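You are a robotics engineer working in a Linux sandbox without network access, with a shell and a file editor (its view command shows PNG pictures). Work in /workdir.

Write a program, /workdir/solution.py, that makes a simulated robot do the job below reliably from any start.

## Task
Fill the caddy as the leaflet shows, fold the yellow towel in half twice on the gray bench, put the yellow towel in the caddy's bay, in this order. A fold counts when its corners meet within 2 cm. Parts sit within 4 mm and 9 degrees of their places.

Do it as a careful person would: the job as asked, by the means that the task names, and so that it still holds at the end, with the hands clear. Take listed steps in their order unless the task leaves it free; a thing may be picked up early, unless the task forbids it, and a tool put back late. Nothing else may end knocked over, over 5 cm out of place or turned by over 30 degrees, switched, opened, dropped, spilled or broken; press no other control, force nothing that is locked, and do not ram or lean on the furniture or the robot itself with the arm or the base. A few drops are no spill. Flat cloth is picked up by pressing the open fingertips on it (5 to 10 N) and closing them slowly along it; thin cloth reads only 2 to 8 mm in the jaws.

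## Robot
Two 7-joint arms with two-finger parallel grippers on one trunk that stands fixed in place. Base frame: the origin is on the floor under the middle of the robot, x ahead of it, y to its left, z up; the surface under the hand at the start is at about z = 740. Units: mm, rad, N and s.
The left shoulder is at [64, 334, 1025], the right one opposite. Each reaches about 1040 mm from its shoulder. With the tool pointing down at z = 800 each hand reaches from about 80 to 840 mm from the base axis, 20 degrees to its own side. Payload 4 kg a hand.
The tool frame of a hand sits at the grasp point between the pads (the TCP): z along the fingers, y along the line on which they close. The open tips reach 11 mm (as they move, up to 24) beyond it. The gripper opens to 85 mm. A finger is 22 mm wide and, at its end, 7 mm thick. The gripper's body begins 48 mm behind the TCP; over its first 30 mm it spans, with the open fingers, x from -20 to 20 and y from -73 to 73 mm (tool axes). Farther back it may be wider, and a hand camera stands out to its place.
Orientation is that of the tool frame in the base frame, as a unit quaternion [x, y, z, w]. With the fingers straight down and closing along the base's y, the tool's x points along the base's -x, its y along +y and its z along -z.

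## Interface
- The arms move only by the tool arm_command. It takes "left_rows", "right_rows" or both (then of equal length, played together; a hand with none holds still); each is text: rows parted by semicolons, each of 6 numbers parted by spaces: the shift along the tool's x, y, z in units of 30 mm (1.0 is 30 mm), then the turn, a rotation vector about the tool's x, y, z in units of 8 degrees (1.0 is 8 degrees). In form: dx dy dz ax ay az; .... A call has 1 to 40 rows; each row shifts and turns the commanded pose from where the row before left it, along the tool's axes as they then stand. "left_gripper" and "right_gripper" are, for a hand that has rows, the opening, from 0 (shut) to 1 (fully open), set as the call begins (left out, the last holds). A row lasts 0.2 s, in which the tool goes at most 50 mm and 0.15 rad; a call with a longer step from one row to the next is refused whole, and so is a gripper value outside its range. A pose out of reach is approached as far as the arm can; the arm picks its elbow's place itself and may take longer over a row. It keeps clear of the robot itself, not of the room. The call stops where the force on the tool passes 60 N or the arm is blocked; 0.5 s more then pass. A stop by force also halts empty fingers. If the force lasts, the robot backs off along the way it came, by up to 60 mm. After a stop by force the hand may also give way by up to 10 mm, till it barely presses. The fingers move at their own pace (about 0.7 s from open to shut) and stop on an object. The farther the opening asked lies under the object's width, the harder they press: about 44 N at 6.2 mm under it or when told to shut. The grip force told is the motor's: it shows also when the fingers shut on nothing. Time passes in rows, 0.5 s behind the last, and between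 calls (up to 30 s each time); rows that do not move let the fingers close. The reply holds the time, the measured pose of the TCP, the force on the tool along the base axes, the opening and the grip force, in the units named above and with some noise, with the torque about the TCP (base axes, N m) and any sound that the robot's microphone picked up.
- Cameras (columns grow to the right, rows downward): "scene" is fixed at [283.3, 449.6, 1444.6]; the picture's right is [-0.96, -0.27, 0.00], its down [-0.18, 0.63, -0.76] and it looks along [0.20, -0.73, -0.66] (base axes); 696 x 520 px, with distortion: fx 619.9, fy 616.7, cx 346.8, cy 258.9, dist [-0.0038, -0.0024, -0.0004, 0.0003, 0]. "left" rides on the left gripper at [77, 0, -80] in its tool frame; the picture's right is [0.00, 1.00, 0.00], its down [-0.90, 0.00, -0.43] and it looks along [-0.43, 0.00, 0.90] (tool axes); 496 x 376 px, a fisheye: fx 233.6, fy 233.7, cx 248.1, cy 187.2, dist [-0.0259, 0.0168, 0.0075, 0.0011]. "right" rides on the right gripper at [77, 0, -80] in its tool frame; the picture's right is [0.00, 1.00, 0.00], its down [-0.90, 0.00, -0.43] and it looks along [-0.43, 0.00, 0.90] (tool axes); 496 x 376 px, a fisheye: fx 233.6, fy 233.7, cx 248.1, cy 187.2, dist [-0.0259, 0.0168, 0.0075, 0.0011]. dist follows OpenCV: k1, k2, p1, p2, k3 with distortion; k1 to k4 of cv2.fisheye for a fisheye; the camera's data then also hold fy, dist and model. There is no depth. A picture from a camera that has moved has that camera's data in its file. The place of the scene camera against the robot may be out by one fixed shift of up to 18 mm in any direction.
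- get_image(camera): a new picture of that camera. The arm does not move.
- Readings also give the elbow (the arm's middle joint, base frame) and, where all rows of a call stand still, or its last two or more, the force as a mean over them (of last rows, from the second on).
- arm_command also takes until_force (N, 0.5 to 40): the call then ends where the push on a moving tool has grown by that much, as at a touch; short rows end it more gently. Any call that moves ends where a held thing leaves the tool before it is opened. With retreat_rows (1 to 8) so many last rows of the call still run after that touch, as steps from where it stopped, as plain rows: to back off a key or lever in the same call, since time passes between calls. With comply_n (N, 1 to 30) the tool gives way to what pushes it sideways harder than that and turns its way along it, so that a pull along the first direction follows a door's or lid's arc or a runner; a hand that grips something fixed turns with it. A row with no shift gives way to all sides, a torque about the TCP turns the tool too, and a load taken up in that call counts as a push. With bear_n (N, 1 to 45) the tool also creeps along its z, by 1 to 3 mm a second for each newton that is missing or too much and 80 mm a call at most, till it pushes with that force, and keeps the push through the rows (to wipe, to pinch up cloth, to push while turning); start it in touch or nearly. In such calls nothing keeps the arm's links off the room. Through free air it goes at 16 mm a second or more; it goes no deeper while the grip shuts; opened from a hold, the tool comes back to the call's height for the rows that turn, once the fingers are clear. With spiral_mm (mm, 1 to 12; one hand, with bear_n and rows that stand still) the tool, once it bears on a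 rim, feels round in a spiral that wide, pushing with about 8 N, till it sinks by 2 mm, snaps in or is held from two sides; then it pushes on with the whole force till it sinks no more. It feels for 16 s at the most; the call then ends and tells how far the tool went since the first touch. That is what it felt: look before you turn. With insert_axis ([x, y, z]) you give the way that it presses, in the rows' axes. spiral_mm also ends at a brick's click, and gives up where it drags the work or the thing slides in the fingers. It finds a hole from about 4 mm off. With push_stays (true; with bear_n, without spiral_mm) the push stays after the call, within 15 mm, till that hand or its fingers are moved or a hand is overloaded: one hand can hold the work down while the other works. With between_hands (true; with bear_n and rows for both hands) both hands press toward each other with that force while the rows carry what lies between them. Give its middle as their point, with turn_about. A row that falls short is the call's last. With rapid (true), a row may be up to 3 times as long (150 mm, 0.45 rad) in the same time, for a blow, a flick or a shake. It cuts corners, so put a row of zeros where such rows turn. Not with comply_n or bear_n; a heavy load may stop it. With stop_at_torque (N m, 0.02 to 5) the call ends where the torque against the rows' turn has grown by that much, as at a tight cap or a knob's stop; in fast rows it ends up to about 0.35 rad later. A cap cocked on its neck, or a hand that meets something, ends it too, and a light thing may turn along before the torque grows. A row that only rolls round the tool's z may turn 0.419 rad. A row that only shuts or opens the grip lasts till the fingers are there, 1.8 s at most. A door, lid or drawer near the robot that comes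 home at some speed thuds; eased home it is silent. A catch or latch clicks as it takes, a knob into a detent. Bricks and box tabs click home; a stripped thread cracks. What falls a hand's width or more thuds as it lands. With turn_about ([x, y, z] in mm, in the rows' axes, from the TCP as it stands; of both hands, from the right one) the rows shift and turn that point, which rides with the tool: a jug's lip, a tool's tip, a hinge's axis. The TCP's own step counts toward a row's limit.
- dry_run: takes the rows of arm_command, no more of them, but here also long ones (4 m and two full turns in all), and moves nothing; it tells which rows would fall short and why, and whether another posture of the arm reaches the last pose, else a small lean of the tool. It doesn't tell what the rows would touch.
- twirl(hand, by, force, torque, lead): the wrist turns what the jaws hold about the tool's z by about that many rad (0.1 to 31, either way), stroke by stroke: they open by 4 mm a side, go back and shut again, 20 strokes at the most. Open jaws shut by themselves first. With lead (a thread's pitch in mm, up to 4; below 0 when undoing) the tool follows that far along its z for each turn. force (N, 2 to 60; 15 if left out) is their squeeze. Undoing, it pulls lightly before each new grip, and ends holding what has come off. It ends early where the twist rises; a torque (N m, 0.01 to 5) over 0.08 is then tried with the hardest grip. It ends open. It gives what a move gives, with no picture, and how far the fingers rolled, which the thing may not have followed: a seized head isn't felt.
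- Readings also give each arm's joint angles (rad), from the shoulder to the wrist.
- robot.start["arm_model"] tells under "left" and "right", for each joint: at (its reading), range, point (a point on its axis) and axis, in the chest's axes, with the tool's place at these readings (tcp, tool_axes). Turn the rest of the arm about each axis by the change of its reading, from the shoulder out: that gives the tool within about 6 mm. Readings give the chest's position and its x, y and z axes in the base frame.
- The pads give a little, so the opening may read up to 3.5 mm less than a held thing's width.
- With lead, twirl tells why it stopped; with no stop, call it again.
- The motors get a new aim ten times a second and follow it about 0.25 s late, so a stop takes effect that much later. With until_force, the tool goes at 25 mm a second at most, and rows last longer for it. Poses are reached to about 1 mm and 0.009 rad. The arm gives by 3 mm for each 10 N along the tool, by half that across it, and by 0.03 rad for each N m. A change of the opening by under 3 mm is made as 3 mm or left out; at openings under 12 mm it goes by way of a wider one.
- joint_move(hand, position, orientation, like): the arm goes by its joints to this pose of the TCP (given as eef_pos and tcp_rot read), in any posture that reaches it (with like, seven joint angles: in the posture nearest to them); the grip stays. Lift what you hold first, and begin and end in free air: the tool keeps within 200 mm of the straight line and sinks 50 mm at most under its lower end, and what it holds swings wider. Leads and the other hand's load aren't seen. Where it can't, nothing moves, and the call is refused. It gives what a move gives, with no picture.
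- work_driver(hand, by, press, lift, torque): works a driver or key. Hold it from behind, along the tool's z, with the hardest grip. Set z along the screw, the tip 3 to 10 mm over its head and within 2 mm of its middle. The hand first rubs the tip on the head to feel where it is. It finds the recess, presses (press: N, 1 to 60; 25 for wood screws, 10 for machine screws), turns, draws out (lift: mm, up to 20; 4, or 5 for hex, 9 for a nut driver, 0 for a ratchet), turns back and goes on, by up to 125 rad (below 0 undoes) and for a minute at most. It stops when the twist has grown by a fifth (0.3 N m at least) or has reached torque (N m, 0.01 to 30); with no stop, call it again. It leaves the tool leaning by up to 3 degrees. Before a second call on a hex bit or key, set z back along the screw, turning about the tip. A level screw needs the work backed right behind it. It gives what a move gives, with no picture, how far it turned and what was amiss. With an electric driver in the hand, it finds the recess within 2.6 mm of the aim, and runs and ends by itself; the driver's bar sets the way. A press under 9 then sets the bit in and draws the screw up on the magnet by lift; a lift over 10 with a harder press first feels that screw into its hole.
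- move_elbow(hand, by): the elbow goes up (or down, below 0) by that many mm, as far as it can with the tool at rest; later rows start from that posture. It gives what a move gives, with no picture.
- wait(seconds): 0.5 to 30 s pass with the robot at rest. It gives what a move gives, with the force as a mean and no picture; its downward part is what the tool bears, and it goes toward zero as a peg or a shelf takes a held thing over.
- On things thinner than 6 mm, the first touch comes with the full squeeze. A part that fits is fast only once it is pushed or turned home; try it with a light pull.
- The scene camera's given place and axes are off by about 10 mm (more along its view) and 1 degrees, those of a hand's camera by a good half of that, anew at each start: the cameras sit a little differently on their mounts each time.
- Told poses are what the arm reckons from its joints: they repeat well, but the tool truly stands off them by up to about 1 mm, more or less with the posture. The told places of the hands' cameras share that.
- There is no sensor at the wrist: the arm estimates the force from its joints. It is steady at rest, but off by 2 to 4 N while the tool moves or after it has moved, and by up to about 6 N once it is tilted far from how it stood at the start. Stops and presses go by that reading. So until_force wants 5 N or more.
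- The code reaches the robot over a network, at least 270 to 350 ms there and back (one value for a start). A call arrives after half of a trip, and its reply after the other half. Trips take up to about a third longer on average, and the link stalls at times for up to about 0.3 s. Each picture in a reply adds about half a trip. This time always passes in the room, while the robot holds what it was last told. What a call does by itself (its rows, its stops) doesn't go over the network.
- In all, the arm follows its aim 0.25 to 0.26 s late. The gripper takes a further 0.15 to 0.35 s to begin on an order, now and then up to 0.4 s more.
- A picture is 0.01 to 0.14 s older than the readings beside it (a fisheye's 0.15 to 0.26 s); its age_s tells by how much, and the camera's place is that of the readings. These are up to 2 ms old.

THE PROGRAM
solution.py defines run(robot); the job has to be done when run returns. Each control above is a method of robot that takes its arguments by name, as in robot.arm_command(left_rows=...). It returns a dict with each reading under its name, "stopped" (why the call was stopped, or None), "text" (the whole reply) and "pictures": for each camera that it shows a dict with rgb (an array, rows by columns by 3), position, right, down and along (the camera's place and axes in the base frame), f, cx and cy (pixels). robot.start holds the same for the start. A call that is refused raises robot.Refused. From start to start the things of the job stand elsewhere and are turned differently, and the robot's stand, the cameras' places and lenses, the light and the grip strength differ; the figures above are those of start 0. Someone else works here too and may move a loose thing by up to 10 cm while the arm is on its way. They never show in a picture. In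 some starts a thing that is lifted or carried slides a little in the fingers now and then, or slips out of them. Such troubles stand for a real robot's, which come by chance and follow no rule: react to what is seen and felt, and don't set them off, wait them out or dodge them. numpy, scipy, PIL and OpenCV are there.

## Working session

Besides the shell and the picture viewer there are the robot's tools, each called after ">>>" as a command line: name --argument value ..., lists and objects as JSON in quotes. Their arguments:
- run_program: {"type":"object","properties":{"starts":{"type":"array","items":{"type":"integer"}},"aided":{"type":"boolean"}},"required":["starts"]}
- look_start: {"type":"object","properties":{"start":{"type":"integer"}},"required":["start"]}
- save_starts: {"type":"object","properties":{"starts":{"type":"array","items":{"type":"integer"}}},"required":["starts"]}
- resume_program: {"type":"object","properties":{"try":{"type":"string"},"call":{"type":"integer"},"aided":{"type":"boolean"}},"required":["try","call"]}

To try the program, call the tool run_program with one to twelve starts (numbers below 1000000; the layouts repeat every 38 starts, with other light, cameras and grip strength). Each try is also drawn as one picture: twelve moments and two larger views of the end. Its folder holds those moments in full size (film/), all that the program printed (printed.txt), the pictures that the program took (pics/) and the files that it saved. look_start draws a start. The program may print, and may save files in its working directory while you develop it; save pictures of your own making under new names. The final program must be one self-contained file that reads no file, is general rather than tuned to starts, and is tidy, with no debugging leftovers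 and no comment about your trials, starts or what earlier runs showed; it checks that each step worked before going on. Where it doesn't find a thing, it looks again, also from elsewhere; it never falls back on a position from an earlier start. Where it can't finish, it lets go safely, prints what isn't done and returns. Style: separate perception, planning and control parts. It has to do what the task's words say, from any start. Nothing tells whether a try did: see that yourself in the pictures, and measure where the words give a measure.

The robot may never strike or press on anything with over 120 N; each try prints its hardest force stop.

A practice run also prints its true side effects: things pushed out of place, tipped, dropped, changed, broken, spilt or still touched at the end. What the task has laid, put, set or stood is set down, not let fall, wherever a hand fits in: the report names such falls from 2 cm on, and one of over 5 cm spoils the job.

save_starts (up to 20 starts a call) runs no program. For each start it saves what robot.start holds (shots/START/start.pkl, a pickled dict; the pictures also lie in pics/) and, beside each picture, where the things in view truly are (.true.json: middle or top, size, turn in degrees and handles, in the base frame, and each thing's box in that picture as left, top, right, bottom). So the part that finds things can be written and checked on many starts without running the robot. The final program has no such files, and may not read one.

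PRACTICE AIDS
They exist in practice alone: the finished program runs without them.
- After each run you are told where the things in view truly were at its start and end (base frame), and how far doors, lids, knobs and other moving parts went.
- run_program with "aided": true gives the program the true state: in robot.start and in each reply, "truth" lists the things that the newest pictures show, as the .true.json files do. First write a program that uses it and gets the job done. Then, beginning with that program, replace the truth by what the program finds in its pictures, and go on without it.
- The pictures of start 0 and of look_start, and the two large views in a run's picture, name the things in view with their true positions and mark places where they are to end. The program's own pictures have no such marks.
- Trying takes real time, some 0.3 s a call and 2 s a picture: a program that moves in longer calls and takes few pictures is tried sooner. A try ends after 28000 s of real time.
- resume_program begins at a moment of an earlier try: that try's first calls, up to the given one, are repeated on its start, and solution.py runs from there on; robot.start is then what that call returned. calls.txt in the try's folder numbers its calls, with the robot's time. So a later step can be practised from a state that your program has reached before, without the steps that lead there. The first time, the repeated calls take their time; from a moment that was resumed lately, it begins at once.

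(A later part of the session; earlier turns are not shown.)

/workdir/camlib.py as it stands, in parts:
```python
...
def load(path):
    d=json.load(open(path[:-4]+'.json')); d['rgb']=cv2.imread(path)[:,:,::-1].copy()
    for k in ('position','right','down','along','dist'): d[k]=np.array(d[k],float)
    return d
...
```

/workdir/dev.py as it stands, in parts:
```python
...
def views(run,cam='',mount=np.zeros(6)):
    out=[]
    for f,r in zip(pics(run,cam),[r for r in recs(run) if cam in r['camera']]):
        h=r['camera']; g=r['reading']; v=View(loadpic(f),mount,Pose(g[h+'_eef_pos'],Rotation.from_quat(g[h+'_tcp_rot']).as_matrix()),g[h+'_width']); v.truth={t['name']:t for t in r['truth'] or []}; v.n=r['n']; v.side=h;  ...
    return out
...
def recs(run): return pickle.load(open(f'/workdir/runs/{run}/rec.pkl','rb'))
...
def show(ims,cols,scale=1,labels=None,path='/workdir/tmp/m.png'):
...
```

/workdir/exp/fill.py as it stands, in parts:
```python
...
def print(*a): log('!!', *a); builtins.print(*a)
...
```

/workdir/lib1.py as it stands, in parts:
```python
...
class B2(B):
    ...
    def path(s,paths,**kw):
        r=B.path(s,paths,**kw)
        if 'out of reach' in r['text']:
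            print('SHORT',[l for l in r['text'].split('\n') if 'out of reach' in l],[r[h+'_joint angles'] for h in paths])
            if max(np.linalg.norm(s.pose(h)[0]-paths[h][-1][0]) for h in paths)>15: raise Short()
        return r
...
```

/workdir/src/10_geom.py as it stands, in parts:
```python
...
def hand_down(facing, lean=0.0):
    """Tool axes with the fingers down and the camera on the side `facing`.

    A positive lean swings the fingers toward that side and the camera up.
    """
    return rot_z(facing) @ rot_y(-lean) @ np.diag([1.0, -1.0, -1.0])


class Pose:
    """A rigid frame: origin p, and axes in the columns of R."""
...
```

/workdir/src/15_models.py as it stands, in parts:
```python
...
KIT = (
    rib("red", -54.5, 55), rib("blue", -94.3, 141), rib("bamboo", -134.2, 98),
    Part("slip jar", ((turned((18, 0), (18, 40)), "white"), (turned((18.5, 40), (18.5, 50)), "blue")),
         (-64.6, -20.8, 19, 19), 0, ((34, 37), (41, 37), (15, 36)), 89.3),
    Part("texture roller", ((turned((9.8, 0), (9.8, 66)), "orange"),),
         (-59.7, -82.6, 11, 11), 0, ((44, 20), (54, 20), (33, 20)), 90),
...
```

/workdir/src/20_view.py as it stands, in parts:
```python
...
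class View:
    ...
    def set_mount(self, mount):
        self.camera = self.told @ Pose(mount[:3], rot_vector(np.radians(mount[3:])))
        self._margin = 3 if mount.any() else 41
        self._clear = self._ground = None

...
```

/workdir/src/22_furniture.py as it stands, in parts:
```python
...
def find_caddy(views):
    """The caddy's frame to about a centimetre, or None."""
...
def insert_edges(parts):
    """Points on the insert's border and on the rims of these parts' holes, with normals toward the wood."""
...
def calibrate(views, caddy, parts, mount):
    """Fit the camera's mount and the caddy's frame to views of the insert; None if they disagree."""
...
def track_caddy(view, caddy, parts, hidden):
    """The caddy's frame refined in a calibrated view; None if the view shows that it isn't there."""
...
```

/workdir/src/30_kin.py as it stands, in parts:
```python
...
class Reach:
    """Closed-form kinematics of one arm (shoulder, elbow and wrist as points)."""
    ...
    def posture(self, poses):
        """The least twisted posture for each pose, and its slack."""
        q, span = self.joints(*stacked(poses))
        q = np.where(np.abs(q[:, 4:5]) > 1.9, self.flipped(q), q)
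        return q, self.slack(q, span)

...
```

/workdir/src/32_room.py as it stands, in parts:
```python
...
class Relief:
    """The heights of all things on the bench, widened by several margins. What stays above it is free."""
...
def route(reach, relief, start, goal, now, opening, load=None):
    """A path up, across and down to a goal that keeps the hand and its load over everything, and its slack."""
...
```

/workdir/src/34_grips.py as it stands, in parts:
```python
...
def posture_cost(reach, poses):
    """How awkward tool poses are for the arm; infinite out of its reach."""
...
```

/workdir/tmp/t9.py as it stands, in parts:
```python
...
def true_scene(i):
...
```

```bash
cd /workdir; cut -c1-170 runs/015_start11/log.txt | head -48; echo; grep '^>' runs/015_start0/log.txt | head -14;  grep '^>' runs/015_start9/log.txt | head -12
```

```text
  #1 arm_c t5.5 r4 l[ 399.8  329.9 1089.9] F[-0.8 -1.4  0. ] w85.3 q[ 0.3  1.7 -0.   1.4  0.4]  
  #2 arm_c t11.5 r9 r[ 304.  -664.1 1049.2] F[2.6 0.8 0.1] w85.3 q[ 0.6  1.6 -0.2  1.4  1.3]  
#3 img right
  #4 arm_c t14.5 r14 r[ 607.3 -657.5 1033.3] F[ 0.4  0.7 -0.8] w85.3 q[ 0.5  1.  -0.5  1.4  1. ]  
#5 img right
  #6 arm_c t17.6 r18 r[ 624.7 -356.8 1023.7] F[-0.1  0.1 -1.8] w85.3 q[ 0.5  1.6 -0.4  0.8  0.6]  
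#7 img right
  #8 arm_c t20.6 r21 r[ 304.1 -363.1 1051.1] F[0.7 0.5 0.5] w85.3 q[0.5 2.  0.1 1.3 0.2]  
#9 img right
  #10 arm_c t26.5 r31 r[ 463.1 -204.2  998. ] F[ 1.3  0.5 -1.8] w85.3 q[ 0.3  1.8 -0.   1.  -0.3]  
#11 img right
  #12 arm_c t30.6 r35 r[ 485.  -241.5  929.2] F[ 1.2  1.1 -0.3] w85.3 q[ 0.6  1.7 -0.3  1.  -1.3]  
#13 img right
  #14 arm_c t34.7 r40 r[ 518.9 -205.4  930.4] F[0.  1.3 0.4] w85.3 q[ 0.2  1.6 -0.1  1.1 -0.2]  
#15 img right
  #16 arm_c t38.9 r44 r[ 484.6 -169.5  930.2] F[ 2.5 -0.7  0.3] w85.3 q[-0.1  1.7  0.1  1.   0.9]  
#17 img right
> confirm red rib True 0.36 err[ 0.7 -2.4  0.2] tilt 0.0/0 yaw -4.1
> confirm blue rib False 0.00 err[ 0.7 -2.7  0.2] tilt 0.0/0 yaw -0.2
> confirm bamboo rib True 0.41 err[ 2.9 -2.5  0.2] tilt 0.0/0 yaw 1.0
> confirm slip brush False 0.00 err[ 0.9 -1.8  0. ] tilt 0.0/0
> seek blue rib False None
  #18 arm_c t46.0 r57 r[ 338.9 -456.4  977.1] F[1.5 0.6 1.1] w85.3 q[ 0.2  2.1 -0.2  1.   1.5]  
#19 img right
> seek blue rib False None
  #20 arm_c t50.2 r63 r[ 320.8 -642.6  977.9] F[ 1.2  1.2 -0.2] w85.3 q[ 0.4  1.8 -0.3  1.   1.2]  
#21 img right
> seek blue rib False None
  #22 arm_c t54.4 r69 r[ 548.8 -653.8  970. ] F[ 1.4  0.2 -0.1] w85.3 q[ 0.3  1.4 -0.5  1.1  1.3]  
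#23 img right
> seek blue rib False None
  #24 arm_c t58.4 r75 r[ 738.  -630.2  968. ] F[ 0.6  0.2 -1.8] w85.3 q[ 0.6  0.8 -0.6  1.2  0.4]  
#25 img right
> seek blue rib True 0.47 err[-1.9  5.2 -2.7] tilt 3.2/0 yaw 0.5
  #26 arm_c t63.7 r82 r[ 558.4 -482.4  896.9] F[ 1.6 -0.6 -1.5] w85.3 q[ 0.   2.  -0.8  0.5  1.5]  
#27 img right
  #28 arm_c t67.7 r87 r[ 679.5 -507.2  925. ] F[-0.1  1.2 -1.1] w85.3 q[ 0.7  0.8 -0.6  1.5 -0.2]  
#29 img right
  #30 arm_c t72.2 r91 r[ 679.8 -441.9  925.1] F[ 0.8 -0.8  0.3] w85.3 q[ 0.4  0.9 -0.3  1.4  1.1]  
#31 img right
> seek blue rib True 0.62 err[0.4 1.1 0.2] tilt 0.0/0 yaw 1.4
> seek slip jar True 0.64 err[-4.4  0.9 -6.8] tilt 4.0/0
> seek texture roller True 0.43 err[2.4 3.6 0. ] tilt 0.0/0
> seek round stamp True 0.51 err[-1.2 -2.3  0. ] tilt 0.0/0
> seek square stamp False None
  #32 arm_c t82.3 r106 r[ 338.5 -457.2  978.4] F[ 2.   1.7 -0.1] w85.3 q[ 0.5  2.1 -0.2  1.   1.5]  
#33 img right
> seek square stamp False None

> confirm red rib True 0.41 err[ 1.4 -0.5  0.2] tilt 0.0/0 yaw -2.2
> confirm blue rib True 0.37 err[ 2.1 -1.2  0.2] tilt 0.0/0 yaw 1.9
> confirm bamboo rib True 0.49 err[2.4 0.3 0.2] tilt 0.0/0 yaw 0.9
> confirm slip brush False 0.00 err[2.5 1.7 0. ] tilt 0.0/0
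> seek slip jar True 0.49 err[-3.2  2.7  0. ] tilt 0.0/0
> seek texture roller True 0.53 err[ -2.6  -0.3 -15.2] tilt 90.0/59
> seek round stamp False None
> seek round stamp True 0.47 err[0.1 1.9 0. ] tilt 0.0/0
> seek round stamp True 0.60 err[0.1 0.8 0. ] tilt 0.0/0
> seek square stamp False None
> seek square stamp True 0.53 err[-0.2  1.9  0. ] tilt 0.0/0 yaw 1.2
> seek square stamp True 0.53 err[-0.1  0.6  0. ] tilt 0.0/0 yaw 0.8
> seek slip brush False None
> seek slip brush False None
> confirm red rib True 0.56 err[ 0.4 -1.1  0.2] tilt 0.0/0 yaw -0.4
> confirm blue rib True 0.53 err[-0.3 -2.   0.2] tilt 0.0/0 yaw -1.0
> confirm bamboo rib True 0.43 err[-0.1 -2.9  0.2] tilt 0.0/0 yaw -0.7
> confirm slip brush False 0.00 err[-0.5 -1.6  0. ] tilt 0.0/0
> seek slip jar True 0.50 err[1.7 1.  0.3] tilt 89.3/89
> seek texture roller True 0.44 err[-0.9 -0.4 -0.2] tilt 90.0/90
> seek round stamp True 0.57 err[ 1.7 -1.1  0. ] tilt 0.0/0
> seek square stamp False None
> seek square stamp True 0.45 err[1.  1.4 0. ] tilt 0.0/0 yaw 0.2
> seek square stamp True 0.55 err[0.9 0.5 0. ] tilt 0.0/0 yaw 0.4
> seek slip brush False None
> seek slip brush False None
```

```bash
cd /workdir; grep -v ' img ' runs/015_start26/log.txt | cut -c1-190 | sed -n '10,95p'
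```

```text
> confirm red rib True 0.54 err[ 0.6 -0.1  0.2] tilt 0.0/0 yaw 1.5
> confirm blue rib True 0.66 err[0.5 0.7 0.2] tilt 0.0/0 yaw -0.4
> confirm bamboo rib True 0.50 err[ 1.1 -0.5  0.2] tilt 0.0/0 yaw -0.3
> confirm slip brush True 0.36 err[-0.6  0.7  0. ] tilt 0.0/0
> seek slip jar True 0.69 err[-2.2 -1.9 -2.9] tilt 3.7/0
> seek texture roller True 0.56 err[-2.3 -0.4  0. ] tilt 0.0/0
> seek round stamp True 0.60 err[-2.7 -0.3  0. ] tilt 0.0/0
> seek square stamp True 0.63 err[ 0.2  1.2 -0.3] tilt 92.9/93 yaw 0.3
> mount [3.81, 3.58, 2.0, -0.09, 0.53, 0.46]
>> PLAN red rib 1.5 [ 540.6 -526.1  799.3] 92/0 -> [ 439.9 -186.7  796.3] 80/0 28
  #18 arm_c t48.8 r61 r[ 541.2 -526.3  868.5] F[-1.3 -0.3 -1.6] w28.1 q[-0.2  1.5  0.1  1.   1.9] {'right_gripper': 0.33} 
> confirm red rib True 0.60 err[ 1.6 -0.2  0.2] tilt 0.0/0 yaw 0.8
  #20 arm_c t53.3 r66 r[ 541.6 -525.6  799.1] F[-0.7  0.2 -1.3] w28.1 q[-0.2  1.6  0.2  0.8  1.9] {'until_force': 12} 
> confirm red rib True 0.70 err[ 0.7 -1.8  0.2] tilt 0.0/0 yaw -0.6
  #22 arm_c t55.1 r69 r[ 540.8 -528.5  799.5] F[1.2 3.4 0.1] w28.1 q[-0.2  1.6  0.2  0.8  1.9]  
  #23 arm_c t56.4 r70 r[ 540.7 -527.4  799.7] F[-0.2  1.9 -0.8] w28.1 q[-0.2  1.6  0.2  0.8  1.9]  
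  #24 arm_c t57.7 r72 r[ 540.7 -527.4  799.6] F[-0.2  1.8 -0.8] w28.1 q[-0.2  1.6  0.2  0.8  1.9]  
  #25 arm_c t59.3 r74 r[ 540.8 -527.7  799.4] F[-2.4  1.6 -1.5] w6.0 q[-0.2  1.6  0.1  0.8  1.8] {'right_gripper': 0.0} 
  #26 arm_c t60.8 r76 r[ 541.  -527.7  823.7] F[0.5 1.2 0. ] w6.0 q[-0.2  1.5  0.1  0.9  1.8]  
  #27 arm_c t64.4 r82 r[ 438.6 -186.6  828.3] F[ 1.3  0.5 -0.5] w6.0 q[-0.1  2.   0.1  0.7  1. ]  
> held slid [-11.4  -0.    4.9] L0.58 err[-1.1 -6.4 -6.9] tilt 15.1/0 yaw -0.4
> caddy True [485.32, -245.37] -9.92 [486.0, -245.0, 755.0] -10.0
> place [ 439.8 -189.4  802.7]
  #29 arm_c t66.5 r85 r[ 440.4 -189.4  821. ] F[ 1.4  1.4 -0.9] w6.0 q[-0.4  2.1 -0.1  0.4  1.3]  
  #30 arm_c t67.8 r87 r[ 439.3 -189.4  821.1] F[ 1.4  1.3 -0.5] w6.0 q[-0.4  2.1 -0.1  0.4  1.3]  
  #31 arm_c t69.0 r89 r[ 440.4 -189.   822. ] F[ 1.9  0.6 -3.2] w6.0 q[-0.4  2.1 -0.1  0.5  1.3]  
  #32 arm_c t70.3 r90 r[ 439.7 -190.2  820.7] F[ 2.6 -0.1 -1.4] w6.0 q[-0.4  2.1 -0.1  0.4  1.3]  
  #33 arm_c t72.1 r92 r[ 439.2 -189.1  807.2] F[-0.7  2.4  0.6] w6.0 q[-0.4  2.1 -0.1  0.4  1.3] {'until_force': 8} stopped in row 2 (right hand): the force on the tool changed by as much as
  #34 arm_c t89.6 r126 r[ 436.5 -185.4  801.6] F[-1.4 -4.3  9.6] w6.0 q[-0.3  2.1 -0.1  0.4  1.2] {'bear_n': 12, 'spiral_mm': 5, 'insert_axis': [-0.26458776139955376, -0.0027720069270194547,
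> lowered [-3.3  4.  -1.1]
  #35 arm_c t91.4 r129 r[ 436.5 -185.6  801.8] F[ 1.5  0.4 -1.3] w18.0 q[-0.2  2.1 -0.1  0.4  1.2] {'right_gripper': 0.21} 
  #36 arm_c t93.5 r130 r[ 437.7 -184.3  882.9] F[-1.4  1.  -1.5] w18.0 q[-0.3  2.  -0.1  0.7  1.2]  
> confirm_in_hole red rib False 0.37 err[ 1.  -9.   0.2] tilt 3.7/0 yaw 0.6
!! red rib: it is not as it was set down
  #38 arm_c t95.5 r133 r[ 437.6 -184.3  882.6] F[-1.4  1.  -1.4] w38.1 q[-0.3  2.  -0.1  0.7  1.2] {'right_gripper': 0.45} 
  #39 arm_c t97.4 r135 r[ 437.6 -184.   963.3] F[-0.1  1.6 -0.9] w38.1 q[-0.3  1.9 -0.1  0.9  1.2]  
  #40 arm_c t101.1 r139 r[ 382.9 -222.9  979.9] F[ 1.2  0.3 -1.4] w38.1 q[-0.5  1.9  0.1  1.1  2.2]  
  #42 arm_c t108.4 r147 r[ 444.7 -235.6  979.7] F[ 1.5  0.3 -0.1] w38.1 q[ 0.   1.8 -0.   1.1 -1. ]  
  #44 arm_c t113.0 r153 r[ 443.3 -133.   979.3] F[ 1.7  1.1 -1.4] w38.1 q[-0.3  1.6  0.1  1.1  0.2]  
> seek red rib True 0.55 err[-0.1  1.3  2.1] tilt 4.4/0 yaw 0.3
>> PLAN red rib 0.4 [ 438.5 -174.   798.1] 79/-4 -> [ 440.3 -186.5  796.3] 80/0 28
  #46 arm_c t119.0 r161 r[ 438.3 -173.4  868.7] F[-0.7  2.1 -2.7] w28.1 q[-0.4  1.8  0.3  0.9  0.7] {'right_gripper': 0.33} 
> confirm red rib True 0.64 err[0.1 1.3 1.8] tilt 4.6/0 yaw -0.3
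  #48 arm_c t123.5 r165 r[ 439.5 -174.7  797.4] F[ 1.3 -0.8  0.5] w28.1 q[-0.3  1.9  0.4  0.7  0.6] {'until_force': 12} 
> confirm red rib True 0.56 err[-0.1  1.7  2.1] tilt 4.1/0 yaw -1.0
  #50 arm_c t125.3 r168 r[ 439.4 -173.7  798. ] F[ 0.8 -0.9 -1.2] w28.1 q[-0.3  1.9  0.3  0.7  0.6]  
  #51 arm_c t126.6 r170 r[ 439.5 -174.7  797.9] F[ 0.3  0.4 -1.4] w28.1 q[-0.3  1.9  0.3  0.7  0.6]  
  #52 arm_c t127.8 r171 r[ 438.6 -173.7  798.1] F[ 1.8  0.5 -0.8] w28.1 q[-0.3  1.9  0.3  0.7  0.6]  
  #53 arm_c t129.5 r172 r[ 439.4 -174.1  798.5] F[ 1.8  0.  -1.1] w6.0 q[-0.3  1.9  0.3  0.7  0.7] {'right_gripper': 0.0} 
  #54 arm_c t130.9 r175 r[ 438.4 -174.1  823.2] F[-0.2  0.  -0.8] w6.0 q[-0.4  1.9  0.3  0.8  0.7]  
  #55 arm_c t133.2 r179 r[ 440.5 -186.1  828.7] F[ 1.   0.9 -0.8] w6.0 q[-0.4  1.9  0.3  0.7  0.7]  
> held same [ 0. -0. -0.] L0.51 err[0.4 1.4 2.7] tilt 0.3/3 yaw 0.0
> caddy False [485.32, -245.37] -9.92 [480.0, -237.0, 755.0] -11.0
!! red rib: the caddy is not where it was
  #57 arm_c t139.2 r188 r[ 603.4 -698.6  824.5] F[-0.7  0.  -1. ] w6.0 q[-0.3  0.9  0.3  1.2  1.9]  
  #58 arm_c t141.8 r191 r[ 604.3 -698.4  793.8] F[0.  2.1 0. ] w6.0 q[-0.3  0.9  0.3  1.2  1.8] {'until_force': 8} stopped in row 1 (right hand): the force on the tool changed by as much as 
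  #59 arm_c t143.2 r194 r[ 604.3 -698.4  793.6] F[ 0.3  1.8 -1. ] w26.0 q[-0.3  0.9  0.3  1.2  1.8] {'right_gripper': 0.31} 
  #60 arm_c t145.1 r196 r[ 603.9 -699.   873.5] F[ 1.1  2.2 -1.3] w26.0 q[-0.3  0.8  0.3  1.3  1.9]  
  #61 arm_c t149.2 r201 r[ 385.  -224.6  980.2] F[ 1.7  0.5 -2.7] w26.0 q[-0.8  1.9  0.2  1.1  2.1]  
  #63 arm_c t156.4 r207 r[ 447.4 -237.5  980.5] F[-0.2  1.4  0.3] w26.0 q[-0.1  1.7  0.   1.1 -1.1]  
  #65 arm_c t161.0 r213 r[ 446.6 -134.6  979.9] F[ 1.   0.  -0.1] w26.0 q[-0.5  1.6  0.2  1.2  0.1]  
> seek red rib False None
  #67 arm_c t167.4 r221 r[ 350.4 -395.7  977.9] F[-0.5  0.6 -1. ] w26.0 q[ 0.1  2.   0.2  1.1 -1.9]  
> seek red rib True 0.76 err[-2.4 -3.   0.3] tilt 0.0/0 yaw -1.2
  #69 arm_c t172.0 r228 r[ 575.9 -683.5  925.6] F[-0.3  2.4 -1.1] w26.0 q[ 0.3  0.9 -0.2  1.4 -2.1]  
  #71 arm_c t177.1 r234 r[ 620.5 -735.6  913.2] F[ 0.3  0.5 -1.6] w26.0 q[-0.   0.8  0.1  1.2 -0.5]  
  #73 arm_c t182.2 r239 r[ 597.4 -670.7  924.6] F[ 3.2  1.4 -2.2] w26.0 q[-0.4  0.9  0.4  1.4  1.2]  
> seek red rib True 0.73 err[-0.1  0.9  0.2] tilt 0.0/0 yaw -0.9
>> PLAN red rib 1.0 [ 603.9 -699.1  790.3] 79/0 -> [ 440.3 -186.5  796.3] 80/0 28
  #75 arm_c t188.8 r248 r[ 604.1 -699.   859.9] F[-0.5  1.7 -0.9] w28.7 q[-0.5  0.8  0.5  1.4  1.8] {'right_gripper': 0.33} 
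> confirm red rib True 0.70 err[-0.  -0.2  0.2] tilt 0.0/0 yaw -1.3
  #77 arm_c t193.2 r253 r[ 603.7 -699.9  790.5] F[ 0.  -0.4 -0.2] w28.7 q[-0.5  0.9  0.5  1.2  1.7] {'until_force': 12} 
> confirm red rib True 0.69 err[ 0.2 -1.1  0.2] tilt 0.0/0 yaw -1.2
  #79 arm_c t195.1 r256 r[ 604.6 -701.5  790.1] F[-0.7 -0.2 -0.9] w28.7 q[-0.5  0.9  0.5  1.2  1.7]  
  #80 arm_c t196.4 r257 r[ 604.7 -701.5  790.2] F[-0.6 -0.2 -0.9] w28.7 q[-0.5  0.9  0.5  1.2  1.7]  
  #81 arm_c t197.6 r258 r[ 604.  -700.4  790.1] F[-1.2  0.1 -1.7] w28.7 q[-0.5  0.9  0.5  1.2  1.7]  
  #82 arm_c t199.2 r260 r[ 603.9 -700.5  790.9] F[ 0.5  1.1 -0.8] w6.0 q[-0.5  0.9  0.5  1.2  1.7] {'right_gripper': 0.0} 
  #83 arm_c t200.7 r262 r[ 603.2 -699.9  815.3] F[ 1.  -0.5 -2.6] w6.0 q[-0.5  0.9  0.5  1.3  1.7]  
  #84 arm_c t205.4 r268 r[ 442.3 -186.1  828.1] F[-0.5  0.1 -0.2] w6.0 q[-0.5  1.9  0.5  0.7  0.6]  
> held slid [-12.4  -0.    6.9] L0.53 err[-1.6 -5.6 -7.6] tilt 15.8/0 yaw 0.1
> caddy True [480.14, -243.45] -10.38 [480.0, -237.0, 755.0] -11.0
  #86 arm_c t208.5 r274 r[ 435.4 -187.4  836.9] F[ 1.6  0.  -1.4] w6.0 q[-0.7  2.1  0.3  0.5  0.9]  
> held same [-0.  0.  0.] L0.54 err[-1.1 -4.5 -8.2] tilt 0.2/16 yaw -0.3
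> caddy True [478.72, -242.79] -11.14 [480.0, -237.0, 755.0] -11.0
> place [ 434.4 -186.   804.3]
  #88 arm_c t210.6 r278 r[ 433.7 -185.9  822.5] F[ 2.8  1.6 -0.1] w6.0 q[-0.7  2.1  0.3  0.4  0.8]  
```

```bash
cd /workdir; cat > tmp/t10.py <<'E'
import sys,time; sys.path.insert(0,'/workdir')
from dev import *
np.set_printoptions(precision=2)
M=pickle.load(open('tmp/mounts.pkl','rb'))
for st in (0,9,26):
    vs=views(f'015_start{st}','right'); C=find_caddy(vs[:4]); r=calibrate(vs[4:8],C,KIT,np.zeros(6)); print(st,M[st][0],r[0],r[1].p[:2],M[st][1][:2])
    E=insert_edges(KIT)
    for m,c in ((M[st][0],Pose(M[st][1],M[st][2])),r):
        o=[]
        for v in vs[2:8]:
            v.set_mount(m); t=track_caddy(v,c,KIT,None); o.append(None if t is None else np.r_[(t.p-c.p)[:2],t.yaw-c.yaw])
        print('  ',*o)
vs=views('015_start26','right')
show([v.rgb for v in vs[4:12]],4,0.62)
E
python3 tmp/t10.py
```

```text
0 [  0.14   2.73 -11.71   0.02  -0.49  -0.09] [ -2.48   3.15 -10.98   0.04   0.01  -0.88] [ 530.54 -197.1 ] [ 530.8  -199.39]
   [ 0.32  0.06 -0.15] [-0.01  0.03  0.05] [0.27 0.19 0.06] [-0.14 -0.07 -0.03] [0.14 0.18 0.03] [ 0.21  0.44 -0.08]
   [0. 0. 0.] [-3.19  1.64  0.11] [0.06 0.09 0.05] [ 0.04 -0.04 -0.02] [-0.05  0.03  0.02] [ 0.01 -0.08 -0.07]
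9 [-1.11 -2.42  3.09 -0.21  0.22 -0.39] [-3.04 -2.45  4.   -0.25  0.6  -0.77] [ 515.73 -205.6 ] [ 515.89 -206.65]
   [-0.   -0.48 -0.16] [-0.63 -0.07  0.01] [0.48 0.04 0.01] [ 0.1  -0.33  0.  ] [ 0.01 -0.14  0.03] [ 0.38  0.19 -0.05]
   [-0.01 -3.41 -0.33] [-2.71  0.44  0.12] [0.11 0.08 0.02] [ 0.13 -0.13  0.03] [-0.18 -0.06 -0.  ] [ 0.09  0.04 -0.04]
26 [ 2.86  2.96  1.5  -0.14  0.8   0.08] [ 3.81  3.58  2.   -0.09  0.53  0.46] [ 485.05 -245.45] [ 485.24 -244.98]
   [0. 0. 0.] [-0.21 -0.19  0.02] [ 0.29  0.01 -0.01] [-0.07 -0.01 -0.05] [0.28 0.01 0.01] [0.34 0.74 0.  ]
   [0. 0. 0.] [ 0.5  -1.09 -0.01] [-0.01 -0.03 -0.01] [ 0.09 -0.03 -0.05] [-0.05 -0.03  0.02] [0.02 0.13 0.01]
```

View /workdir/tmp/m.png

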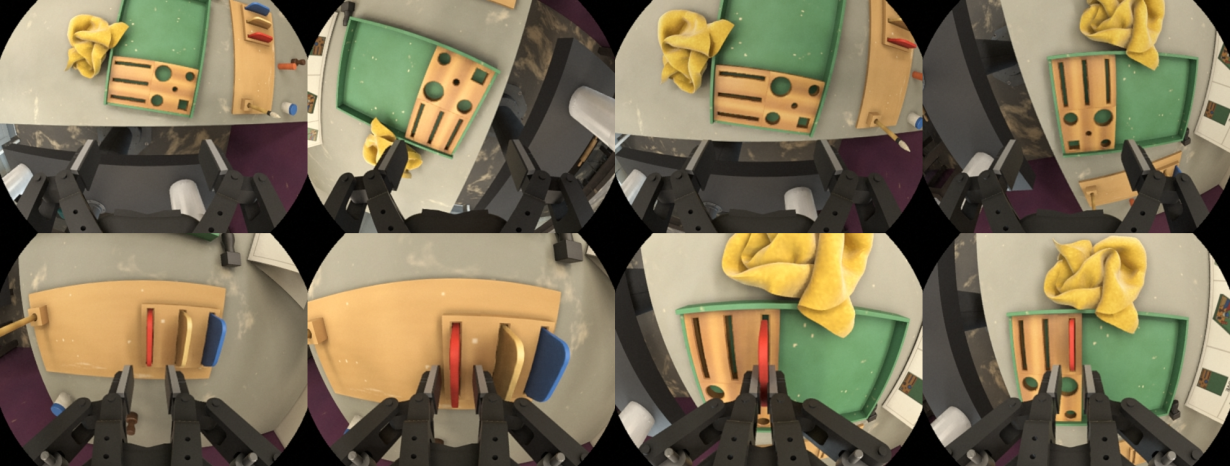

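```bash
cd /workdir; grep '^>\|^!!' runs/015_start26/log.txt | cut -c1-150 | sed -n '36,85p'; grep -n 'PLAN square' -A12 runs/015_start26/log.txt | grep -v ' img ' | head -42 | cut -c1-150
```

```text
> place [ 434.4 -186.   804.3]
> lowered [-0.7  0.3  1.3]
> confirm_in_hole red rib True 0.68 err[-1.2 -5.8 -7.8] tilt 0.4/12 yaw -0.3
>> PLAN blue rib 2.4 [ 626.5 -524.3  799.3] 91/0 -> [ 395.9 -175.3  796.3] 79/0 28
> confirm blue rib True 0.79 err[0.7 0.1 0.2] tilt 0.0/0 yaw -0.8
> confirm blue rib True 0.79 err[ 1.1 -0.6  0.2] tilt 0.0/0 yaw -0.9
> held slid [-13.9   0.    5.7] L0.45 err[-1.4 -6.9 -6.6] tilt 17.6/0 yaw -0.0
> caddy True [479.73, -237.59] -11.20 [480.0, -237.0, 755.0] -11.0
> place [ 396.3 -173.3  802.9]
> lowered [-0.6  0.3  2.3]
> confirm_in_hole blue rib True 0.77 err[ -0.5  -4.  -10.8] tilt 1.4/18 yaw -0.2
>> PLAN bamboo rib 2.2 [ 584.1 -525.5  799.3] 91/0 -> [ 357.8 -162.3  796.3] 79/0 28
> confirm bamboo rib True 0.52 err[ 0.  -0.9  0.2] tilt 0.0/0 yaw -0.6
> confirm bamboo rib True 0.47 err[ 0.2 -3.1  0.2] tilt 0.0/0 yaw -0.8
> held slid [-12.   -0.    6.8] L0.20 err[-1.1 -6.1 -7.9] tilt 17.3/1 yaw 0.4
> caddy True [479.73, -237.59] -11.20 [480.0, -237.0, 755.0] -11.0
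> held same [-0.  0.  0.] L0.26 err[-1.3 -3.2 -9.8] tilt 0.3/18 yaw 0.5
> caddy True [479.73, -237.59] -11.20 [480.0, -237.0, 755.0] -11.0
> place [ 356.7 -168.3  804.2]
> lowered [-0.7  0.2  0.8]
> confirm_in_hole bamboo rib True 0.49 err[ -0.3  -3.1 -10.8] tilt 0.6/18 yaw -0.4
>> PLAN slip jar 0.9 [ 343.8 -689.   782.9] -1/-3 -> [ 412.3 -245.5  791.9] 79/-0 59
> confirm slip jar True 0.72 err[-0.9 -1.  -1.6] tilt 1.2/0
> confirm slip jar True 0.73 err[-0.8 -1.1 -1.6] tilt 1.9/0
> held same [-0. -0. -0.] L0.61 err[ 0.2 -0.  -1.4] tilt 0.3/2
> caddy True [480.54, -238.34] -11.28 [480.0, -237.0, 755.0] -11.0
> place [ 413.1 -246.1  792.3]
> lowered [-0.3 -0.5 -1.1]
> confirm_in_hole slip jar True 0.76 err[ 0.1 -0.1  0. ] tilt 0.2/0
>> PLAN texture roller 0.9 [ 475.7 -640.4  807.2] -8/-0 -> [ 405.8 -307.7  813.2] 34/0 42
> confirm texture roller True 0.69 err[-0.5 -0.3  0. ] tilt 0.0/0
> confirm texture roller True 0.66 err[ 0.2 -0.6  0. ] tilt 0.0/0
> held same [-0.  0.  0.] L0.60 err[ 0.3  0.7 -0.4] tilt 0.2/1
> caddy True [480.25, -238.38] -11.13 [480.0, -237.0, 755.0] -11.0
> place [ 405.5 -308.1  813.3]
> lowered [ 0.4  0.2 -0.1]
> confirm_in_hole texture roller True 0.78 err[0.7 0.1 0. ] tilt 0.1/0
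>> PLAN round stamp 1.7 [ 503.3 -720.3  792.2] 12/0 -> [ 350.9 -230.   798.2] 79/0 42
> confirm round stamp True 0.69 err[-1.1 -0.4  0. ] tilt 0.0/0
> confirm round stamp True 0.61 err[-0.5 -0.8  0. ] tilt 0.0/0
> held same [0. 0. 0.] L0.42 err[ 0.1 -0.9  0.5] tilt 0.4/1
> caddy True [480.24, -239.4] -11.44 [480.0, -237.0, 755.0] -11.0
> place [ 351.  -230.3  798.4]
> lowered [ 0.3 -0.3  0.4]
> confirm_in_hole round stamp True 0.47 err[-0.1 -0.7  0. ] tilt 1.2/0
> seek square stamp True 0.65 err[-0.6 -0.2 -0.3] tilt 92.9/93 yaw 0.1
>> PLAN square stamp 9.2 [ 652.1 -409.5  766. ] 98/47 -> [ 474.2 -700.3  766. ] -60/47 32
> confirm square stamp True 0.72 err[-0.2  0.7 -0.3] tilt 92.9/93 yaw 0.8
> confirm square stamp True 0.58 err[ 0.3  0.3 -0.3] tilt 92.9/93 yaw 0.4
> held slid [-0.4  0.6  1.4] L0.77 err[ 0.2  0.1 -2. ] tilt 91.4/93 yaw -13.2
269:>> PLAN square stamp 9.2 [ 652.1 -409.5  766. ] 98/47 -> [ 474.2 -700.3  766. ] -60/47 32
270-  #188 arm_c t391.1 r510 r[ 652.4 -409.1  835.2] F[3.2 1.9 1.4] w31.6 q[-1.1  0.7  0.3  1.6  1.9] {'right_gripper': 0.38} 
272-> confirm square stamp True 0.72 err[-0.2  0.7 -0.3] tilt 92.9/93 yaw 0.8
273-  #190 arm_c t395.6 r515 r[ 652.3 -409.1  765.4] F[4.9 1.6 0.6] w31.6 q[-1.1  0.6  0.4  1.6  1.9] {'until_force': 12} 
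275-> confirm square stamp True 0.58 err[ 0.3  0.3 -0.3] tilt 92.9/93 yaw 0.4
276-  #192 arm_c t397.5 r518 r[ 653.2 -408.2  767.2] F[ 3.9  1.3 -0.2] w31.6 q[-1.1  0.6  0.4  1.6  1.9]  
277-  #193 arm_c t398.7 r519 r[ 653.3 -408.9  765.9] F[5.8 1.1 1. ] w31.6 q[-1.1  0.6  0.3  1.6  1.9]  
278-  #194 arm_c t400.3 r520 r[ 653.2 -408.9  764.8] F[4.9 2.1 1.9] w21.9 q[-1.1  0.6  0.3  1.6  1.9] {'right_gripper': 0.0} 
279-  #195 arm_c t401.8 r522 r[ 653.4 -409.3  790.2] F[ 3.   1.5 -0.6] w21.9 q[-1.1  0.6  0.3  1.6  1.9]  
280-  #196 arm_c t404.6 r526 r[ 653.5 -408.3 1033.2] F[ 2.7  1.4 -2.2] w21.9 q[-1.   0.2  0.1  2.1  1.7]  
281-  #197 joint t416.7 r541 r[ 474.4 -700.4 1059.8] F[ 0.6 -2.7  1.2] w21.9 q[ 0.1  1.9  1.   0.4 -1.3]  
--
303:>> PLAN square stamp 8.7 [ 498.9 -740.3  767.9] -60/-18 -> [ 484.2 -690.9  787.1] -30/75 42
304-  #214 arm_c t451.7 r592 r[ 483.8 -688.8 1060.5] F[ 1.2  2.  -1.5] w41.7 q[-1.4  0.9  0.9  1.8  1. ] {'right_gripper': 0.49} 
305-!! square stamp: the right arm cannot reach a pose: it found no way there; nothing moved
306-  #215 arm_c t453.7 r594 r[ 483.7 -688.9 1060.2] F[ 1.2  2.  -1.6] w61.5 q[-1.4  0.9  0.9  1.8  1. ] {'right_gripper': 0.73} 
307-  #216 arm_c t455.6 r596 r[ 484.2 -688.8 1140.8] F[ 1.6 -0.9 -0.3] w61.5 q[-1.2  0.6  0.9  2.   1.1]  
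308-  #217 arm_c t462.7 r602 r[ 435.  -669.4  978.6] F[0.2 0.1 0. ] w61.5 q[-0.5  1.4  0.3  1.3 -2.4]  
310-  #219 arm_c t467.8 r609 r[ 506.8 -727.6  979.2] F[ 0.1  0.7 -0.9] w61.5 q[-0.9  0.9  0.6  1.5 -0.7]  
312-  #221 arm_c t472.9 r614 r[ 490.8 -637.9  980.3] F[ 0.4  0.2 -1.8] w61.5 q[-1.3  1.3  0.9  1.6  0.8]  
314-> seek square stamp True 0.78 err[-0.4  0.2 -0.3] tilt 92.9/93 yaw -0.4
315-  #223 arm_c t481.9 r624 r[ 461.2 -701.   925.1] F[ 0.2  1.3 -1.7] w61.5 q[-0.4  1.3  0.3  1.2 -2.3]  
--
322:>> PLAN square stamp 8.7 [ 498.8 -740.3  767.9] -60/-18 -> [ 484.2 -690.9  787.1] -30/75 42
323-  #229 arm_c t497.3 r641 r[ 483.  -688.1 1060.9] F[ 0.4 -0.3 -1. ] w41.7 q[-1.3  0.9  0.8  1.8  1. ] {'right_gripper': 0.49} 
324-!! square stamp: the right arm cannot reach a pose: it found no way there; nothing moved
325-  #230 arm_c t499.3 r643 r[ 482.9 -688.2 1060.4] F[ 0.4 -0.2 -1. ] w61.5 q[-1.3  0.9  0.8  1.8  1. ] {'right_gripper': 0.73} 
326-  #231 arm_c t501.2 r645 r[ 483.2 -687.8 1140.1] F[ 0.1  0.2 -1.4] w61.5 q[-1.2  0.6  0.8  2.   1.2]  
327-  #232 arm_c t508.4 r650 r[ 434.9 -669.2  981.3] F[ 2.2  0.1 -1.9] w61.5 q[-0.5  1.4  0.3  1.3 -2.4]  
329-  #234 arm_c t513.4 r655 r[ 505.5 -726.3  979.8] F[ 0.1 -0.7 -1.2] w61.5 q[-0.9  0.9  0.6  1.5 -0.7]  
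331-  #236 arm_c t518.4 r660 r[ 489.3 -637.3  979.8] F[ 0.1 -0.7 -0.2] w61.5 q[-1.3  1.3  0.9  1.5  0.8]  
333-> seek square stamp True 0.78 err[-0.4 -0.1 -0.3] tilt 92.9/93 yaw -0.5
334-  #238 arm_c t527.5 r670 r[ 462.4 -701.4  925.5] F[0.6 0.9 0.1] w61.5 q[-0.4  1.3  0.3  1.2 -2.3]  
--
341:>> PLAN square stamp 8.7 [ 498.8 -740.3  767.9] -60/-18 -> [ 484.2 -690.9  787.1] -30/75 42
342-  #244 arm_c t542.7 r692 r[ 482.9 -688.7 1060.4] F[ 1.5  0.6 -0.6] w41.7 q[-1.2  0.9  0.8  1.8  1. ] {'right_gripper': 0.49} 
343-!! square stamp: the right arm cannot reach a pose: it found no way there; nothing moved
344-  #245 arm_c t544.5 r693 r[ 483.1 -688.7 1060. ] F[ 1.5  0.7 -0.6] w61.5 q[-1.2  0.9  0.8  1.8  1. ] {'right_gripper': 0.73} 
345-  #246 arm_c t546.3 r695 r[ 483.2 -688.4 1139.9] F[ 2.2  0.2 -0.5] w61.5 q[-1.2  0.6  0.8  2.   1.1]  
346-  #247 arm_c t553.5 r702 r[ 434.8 -668.8  980.7] F[1.1 0.5 0.1] w61.5 q[-0.5  1.4  0.3  1.3 -2.4]  
348-  #249 arm_c t558.5 r707 r[ 505.  -728.3  979. ] F[-1.   0.7 -2.8] w61.5 q[-0.9  0.9  0.6  1.5 -0.7]  
350-  #251 arm_c t563.6 r713 r[ 489.6 -637.4  980.2] F[ 1.2 -0.4 -0.4] w61.5 q[-1.3  1.3  0.8  1.5  0.8]  
```

```bash
cd /workdir; cat > tmp/t11.py <<'E'
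import sys,time; sys.path.insert(0,'/workdir'); sys.path.insert(0,'/workdir/tmp')
from t9 import *
np.set_printoptions(precision=2)
sc=true_scene(26); s=pickle.load(open(f'shots/26/start.pkl','rb')); reach=Reach(s['arm_model']['right'],np.array(s['chest position'])); print(reach.limit,reach.upper,reach.fore,reach.hand)
r=[x for x in recs('015_start26') if x['n']==222][0]['reading']; P=Pose(r['right_eef_pos'],Rotation.from_quat(r['right_tcp_rot']).as_matrix()); now=np.array(r['right_joint angles'])
G=Pose([498.8,-740.3,838],hand_down(-60,-18)); print(P.p,now,reach.posture([P,G]))
for k in (25,):
    path,sl=route(reach,Relief(sc),P,G,now,42); print(sl,[p.p[2].round() for p in path])
print(sc.bench)
# dexterity
for x,y in ((400,-330),(500,-330),(600,-330),(450,-450),(550,-450),(450,-600),(550,-600)):
    for l in (45,-45):
        c,q=posture_cost(reach,[Pose([x,y,780],hand_down(f,l)) for f in range(-180,180,30)]); print(x,y,l,np.round(c,1))
E
python3 tmp/t11.py
```

```text
[3.05 2.2  3.05 2.53 3.05 2.04 3.05] 420.8025427679827 314.4276069304348 309.50003231017604
[ 490.8 -637.9  980.3] [-1.18  0.91 -1.31  1.26  0.87  1.56  0.8 ] (array([[-0.62,  0.57, -0.  ,  1.29,  0.  ,  1.28,  1.4 ],
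       [-0.79,  1.15, -0.  ,  0.62, -0.08,  1.67, -0.25]]), array([0.76, 0.28]))
-0.8070680359939911 [np.float64(1023.0), np.float64(1065.0), np.float64(1108.0), np.float64(1150.0), np.float64(1150.0), np.float64(1150.0), np.float64(1150.0), np.float64(1150.0), np.float64(1150.0), np.float64(1150.0), np.float64(1150.0), np.float64(1150.0), np.float64(1150.0), np.float64(1150.0), np.float64(1150.0), np.float64(1150.0), np.float64(1150.0), np.float64(1150.0), np.float64(1150.0), np.float64(1150.0), np.float64(1105.0), np.float64(1061.0), np.float64(1016.0), np.float64(972.0), np.float64(927.0), np.float64(883.0), np.float64(838.0), np.float64(838.0)]
(295.0, 1075.0, -910.0, 470.0)
400 -330 45 [inf inf inf inf inf inf inf inf inf inf inf inf]
400 -330 -45 [inf inf 3.5 2.  1.8 1.7 1.6 1.7 1.8 2.  3.5 inf]
500 -330 45 [inf inf 3.5 3.4 inf 2.9 inf 2.9 inf 3.4 3.5 inf]
500 -330 -45 [inf inf 2.4 2.  1.9 2.3 2.6 2.3 1.9 2.  2.4 inf]
600 -330 45 [inf inf 2.6 2.3 3.  1.7 1.9 1.7 3.  2.3 2.6 inf]
600 -330 -45 [inf inf 2.2 2.  2.4 inf inf inf 2.4 2.  2.2 inf]
450 -450 45 [inf inf 3.6 inf 2.8 inf inf inf 4.1 3.6 inf inf]
450 -450 -45 [inf 3.5 2.1 1.9 1.8 2.1 2.1 1.8 1.9 2.1 inf inf]
550 -450 45 [inf 3.4 2.7 2.9 inf 2.4 2.4 inf 3.  2.7 3.3 inf]
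550 -450 -45 [inf 2.6 2.1 1.9 2.6 inf inf 2.7 1.9 2.1 2.5 inf]
450 -600 45 [inf 3.1 3.1 inf 2.6 2.8 2.4 3.8 3.  3.3 inf inf]
450 -600 -45 [inf 2.1 2.  1.9 2.9 3.2 2.6 1.9 2.  2.3 inf inf]
550 -600 45 [inf 2.7 2.1 2.7 1.5 1.7 1.5 2.8 2.1 2.6 inf inf]
550 -600 -45 [inf 2.2 2.  2.6 inf inf inf 2.8 2.  2.2 inf inf]
```

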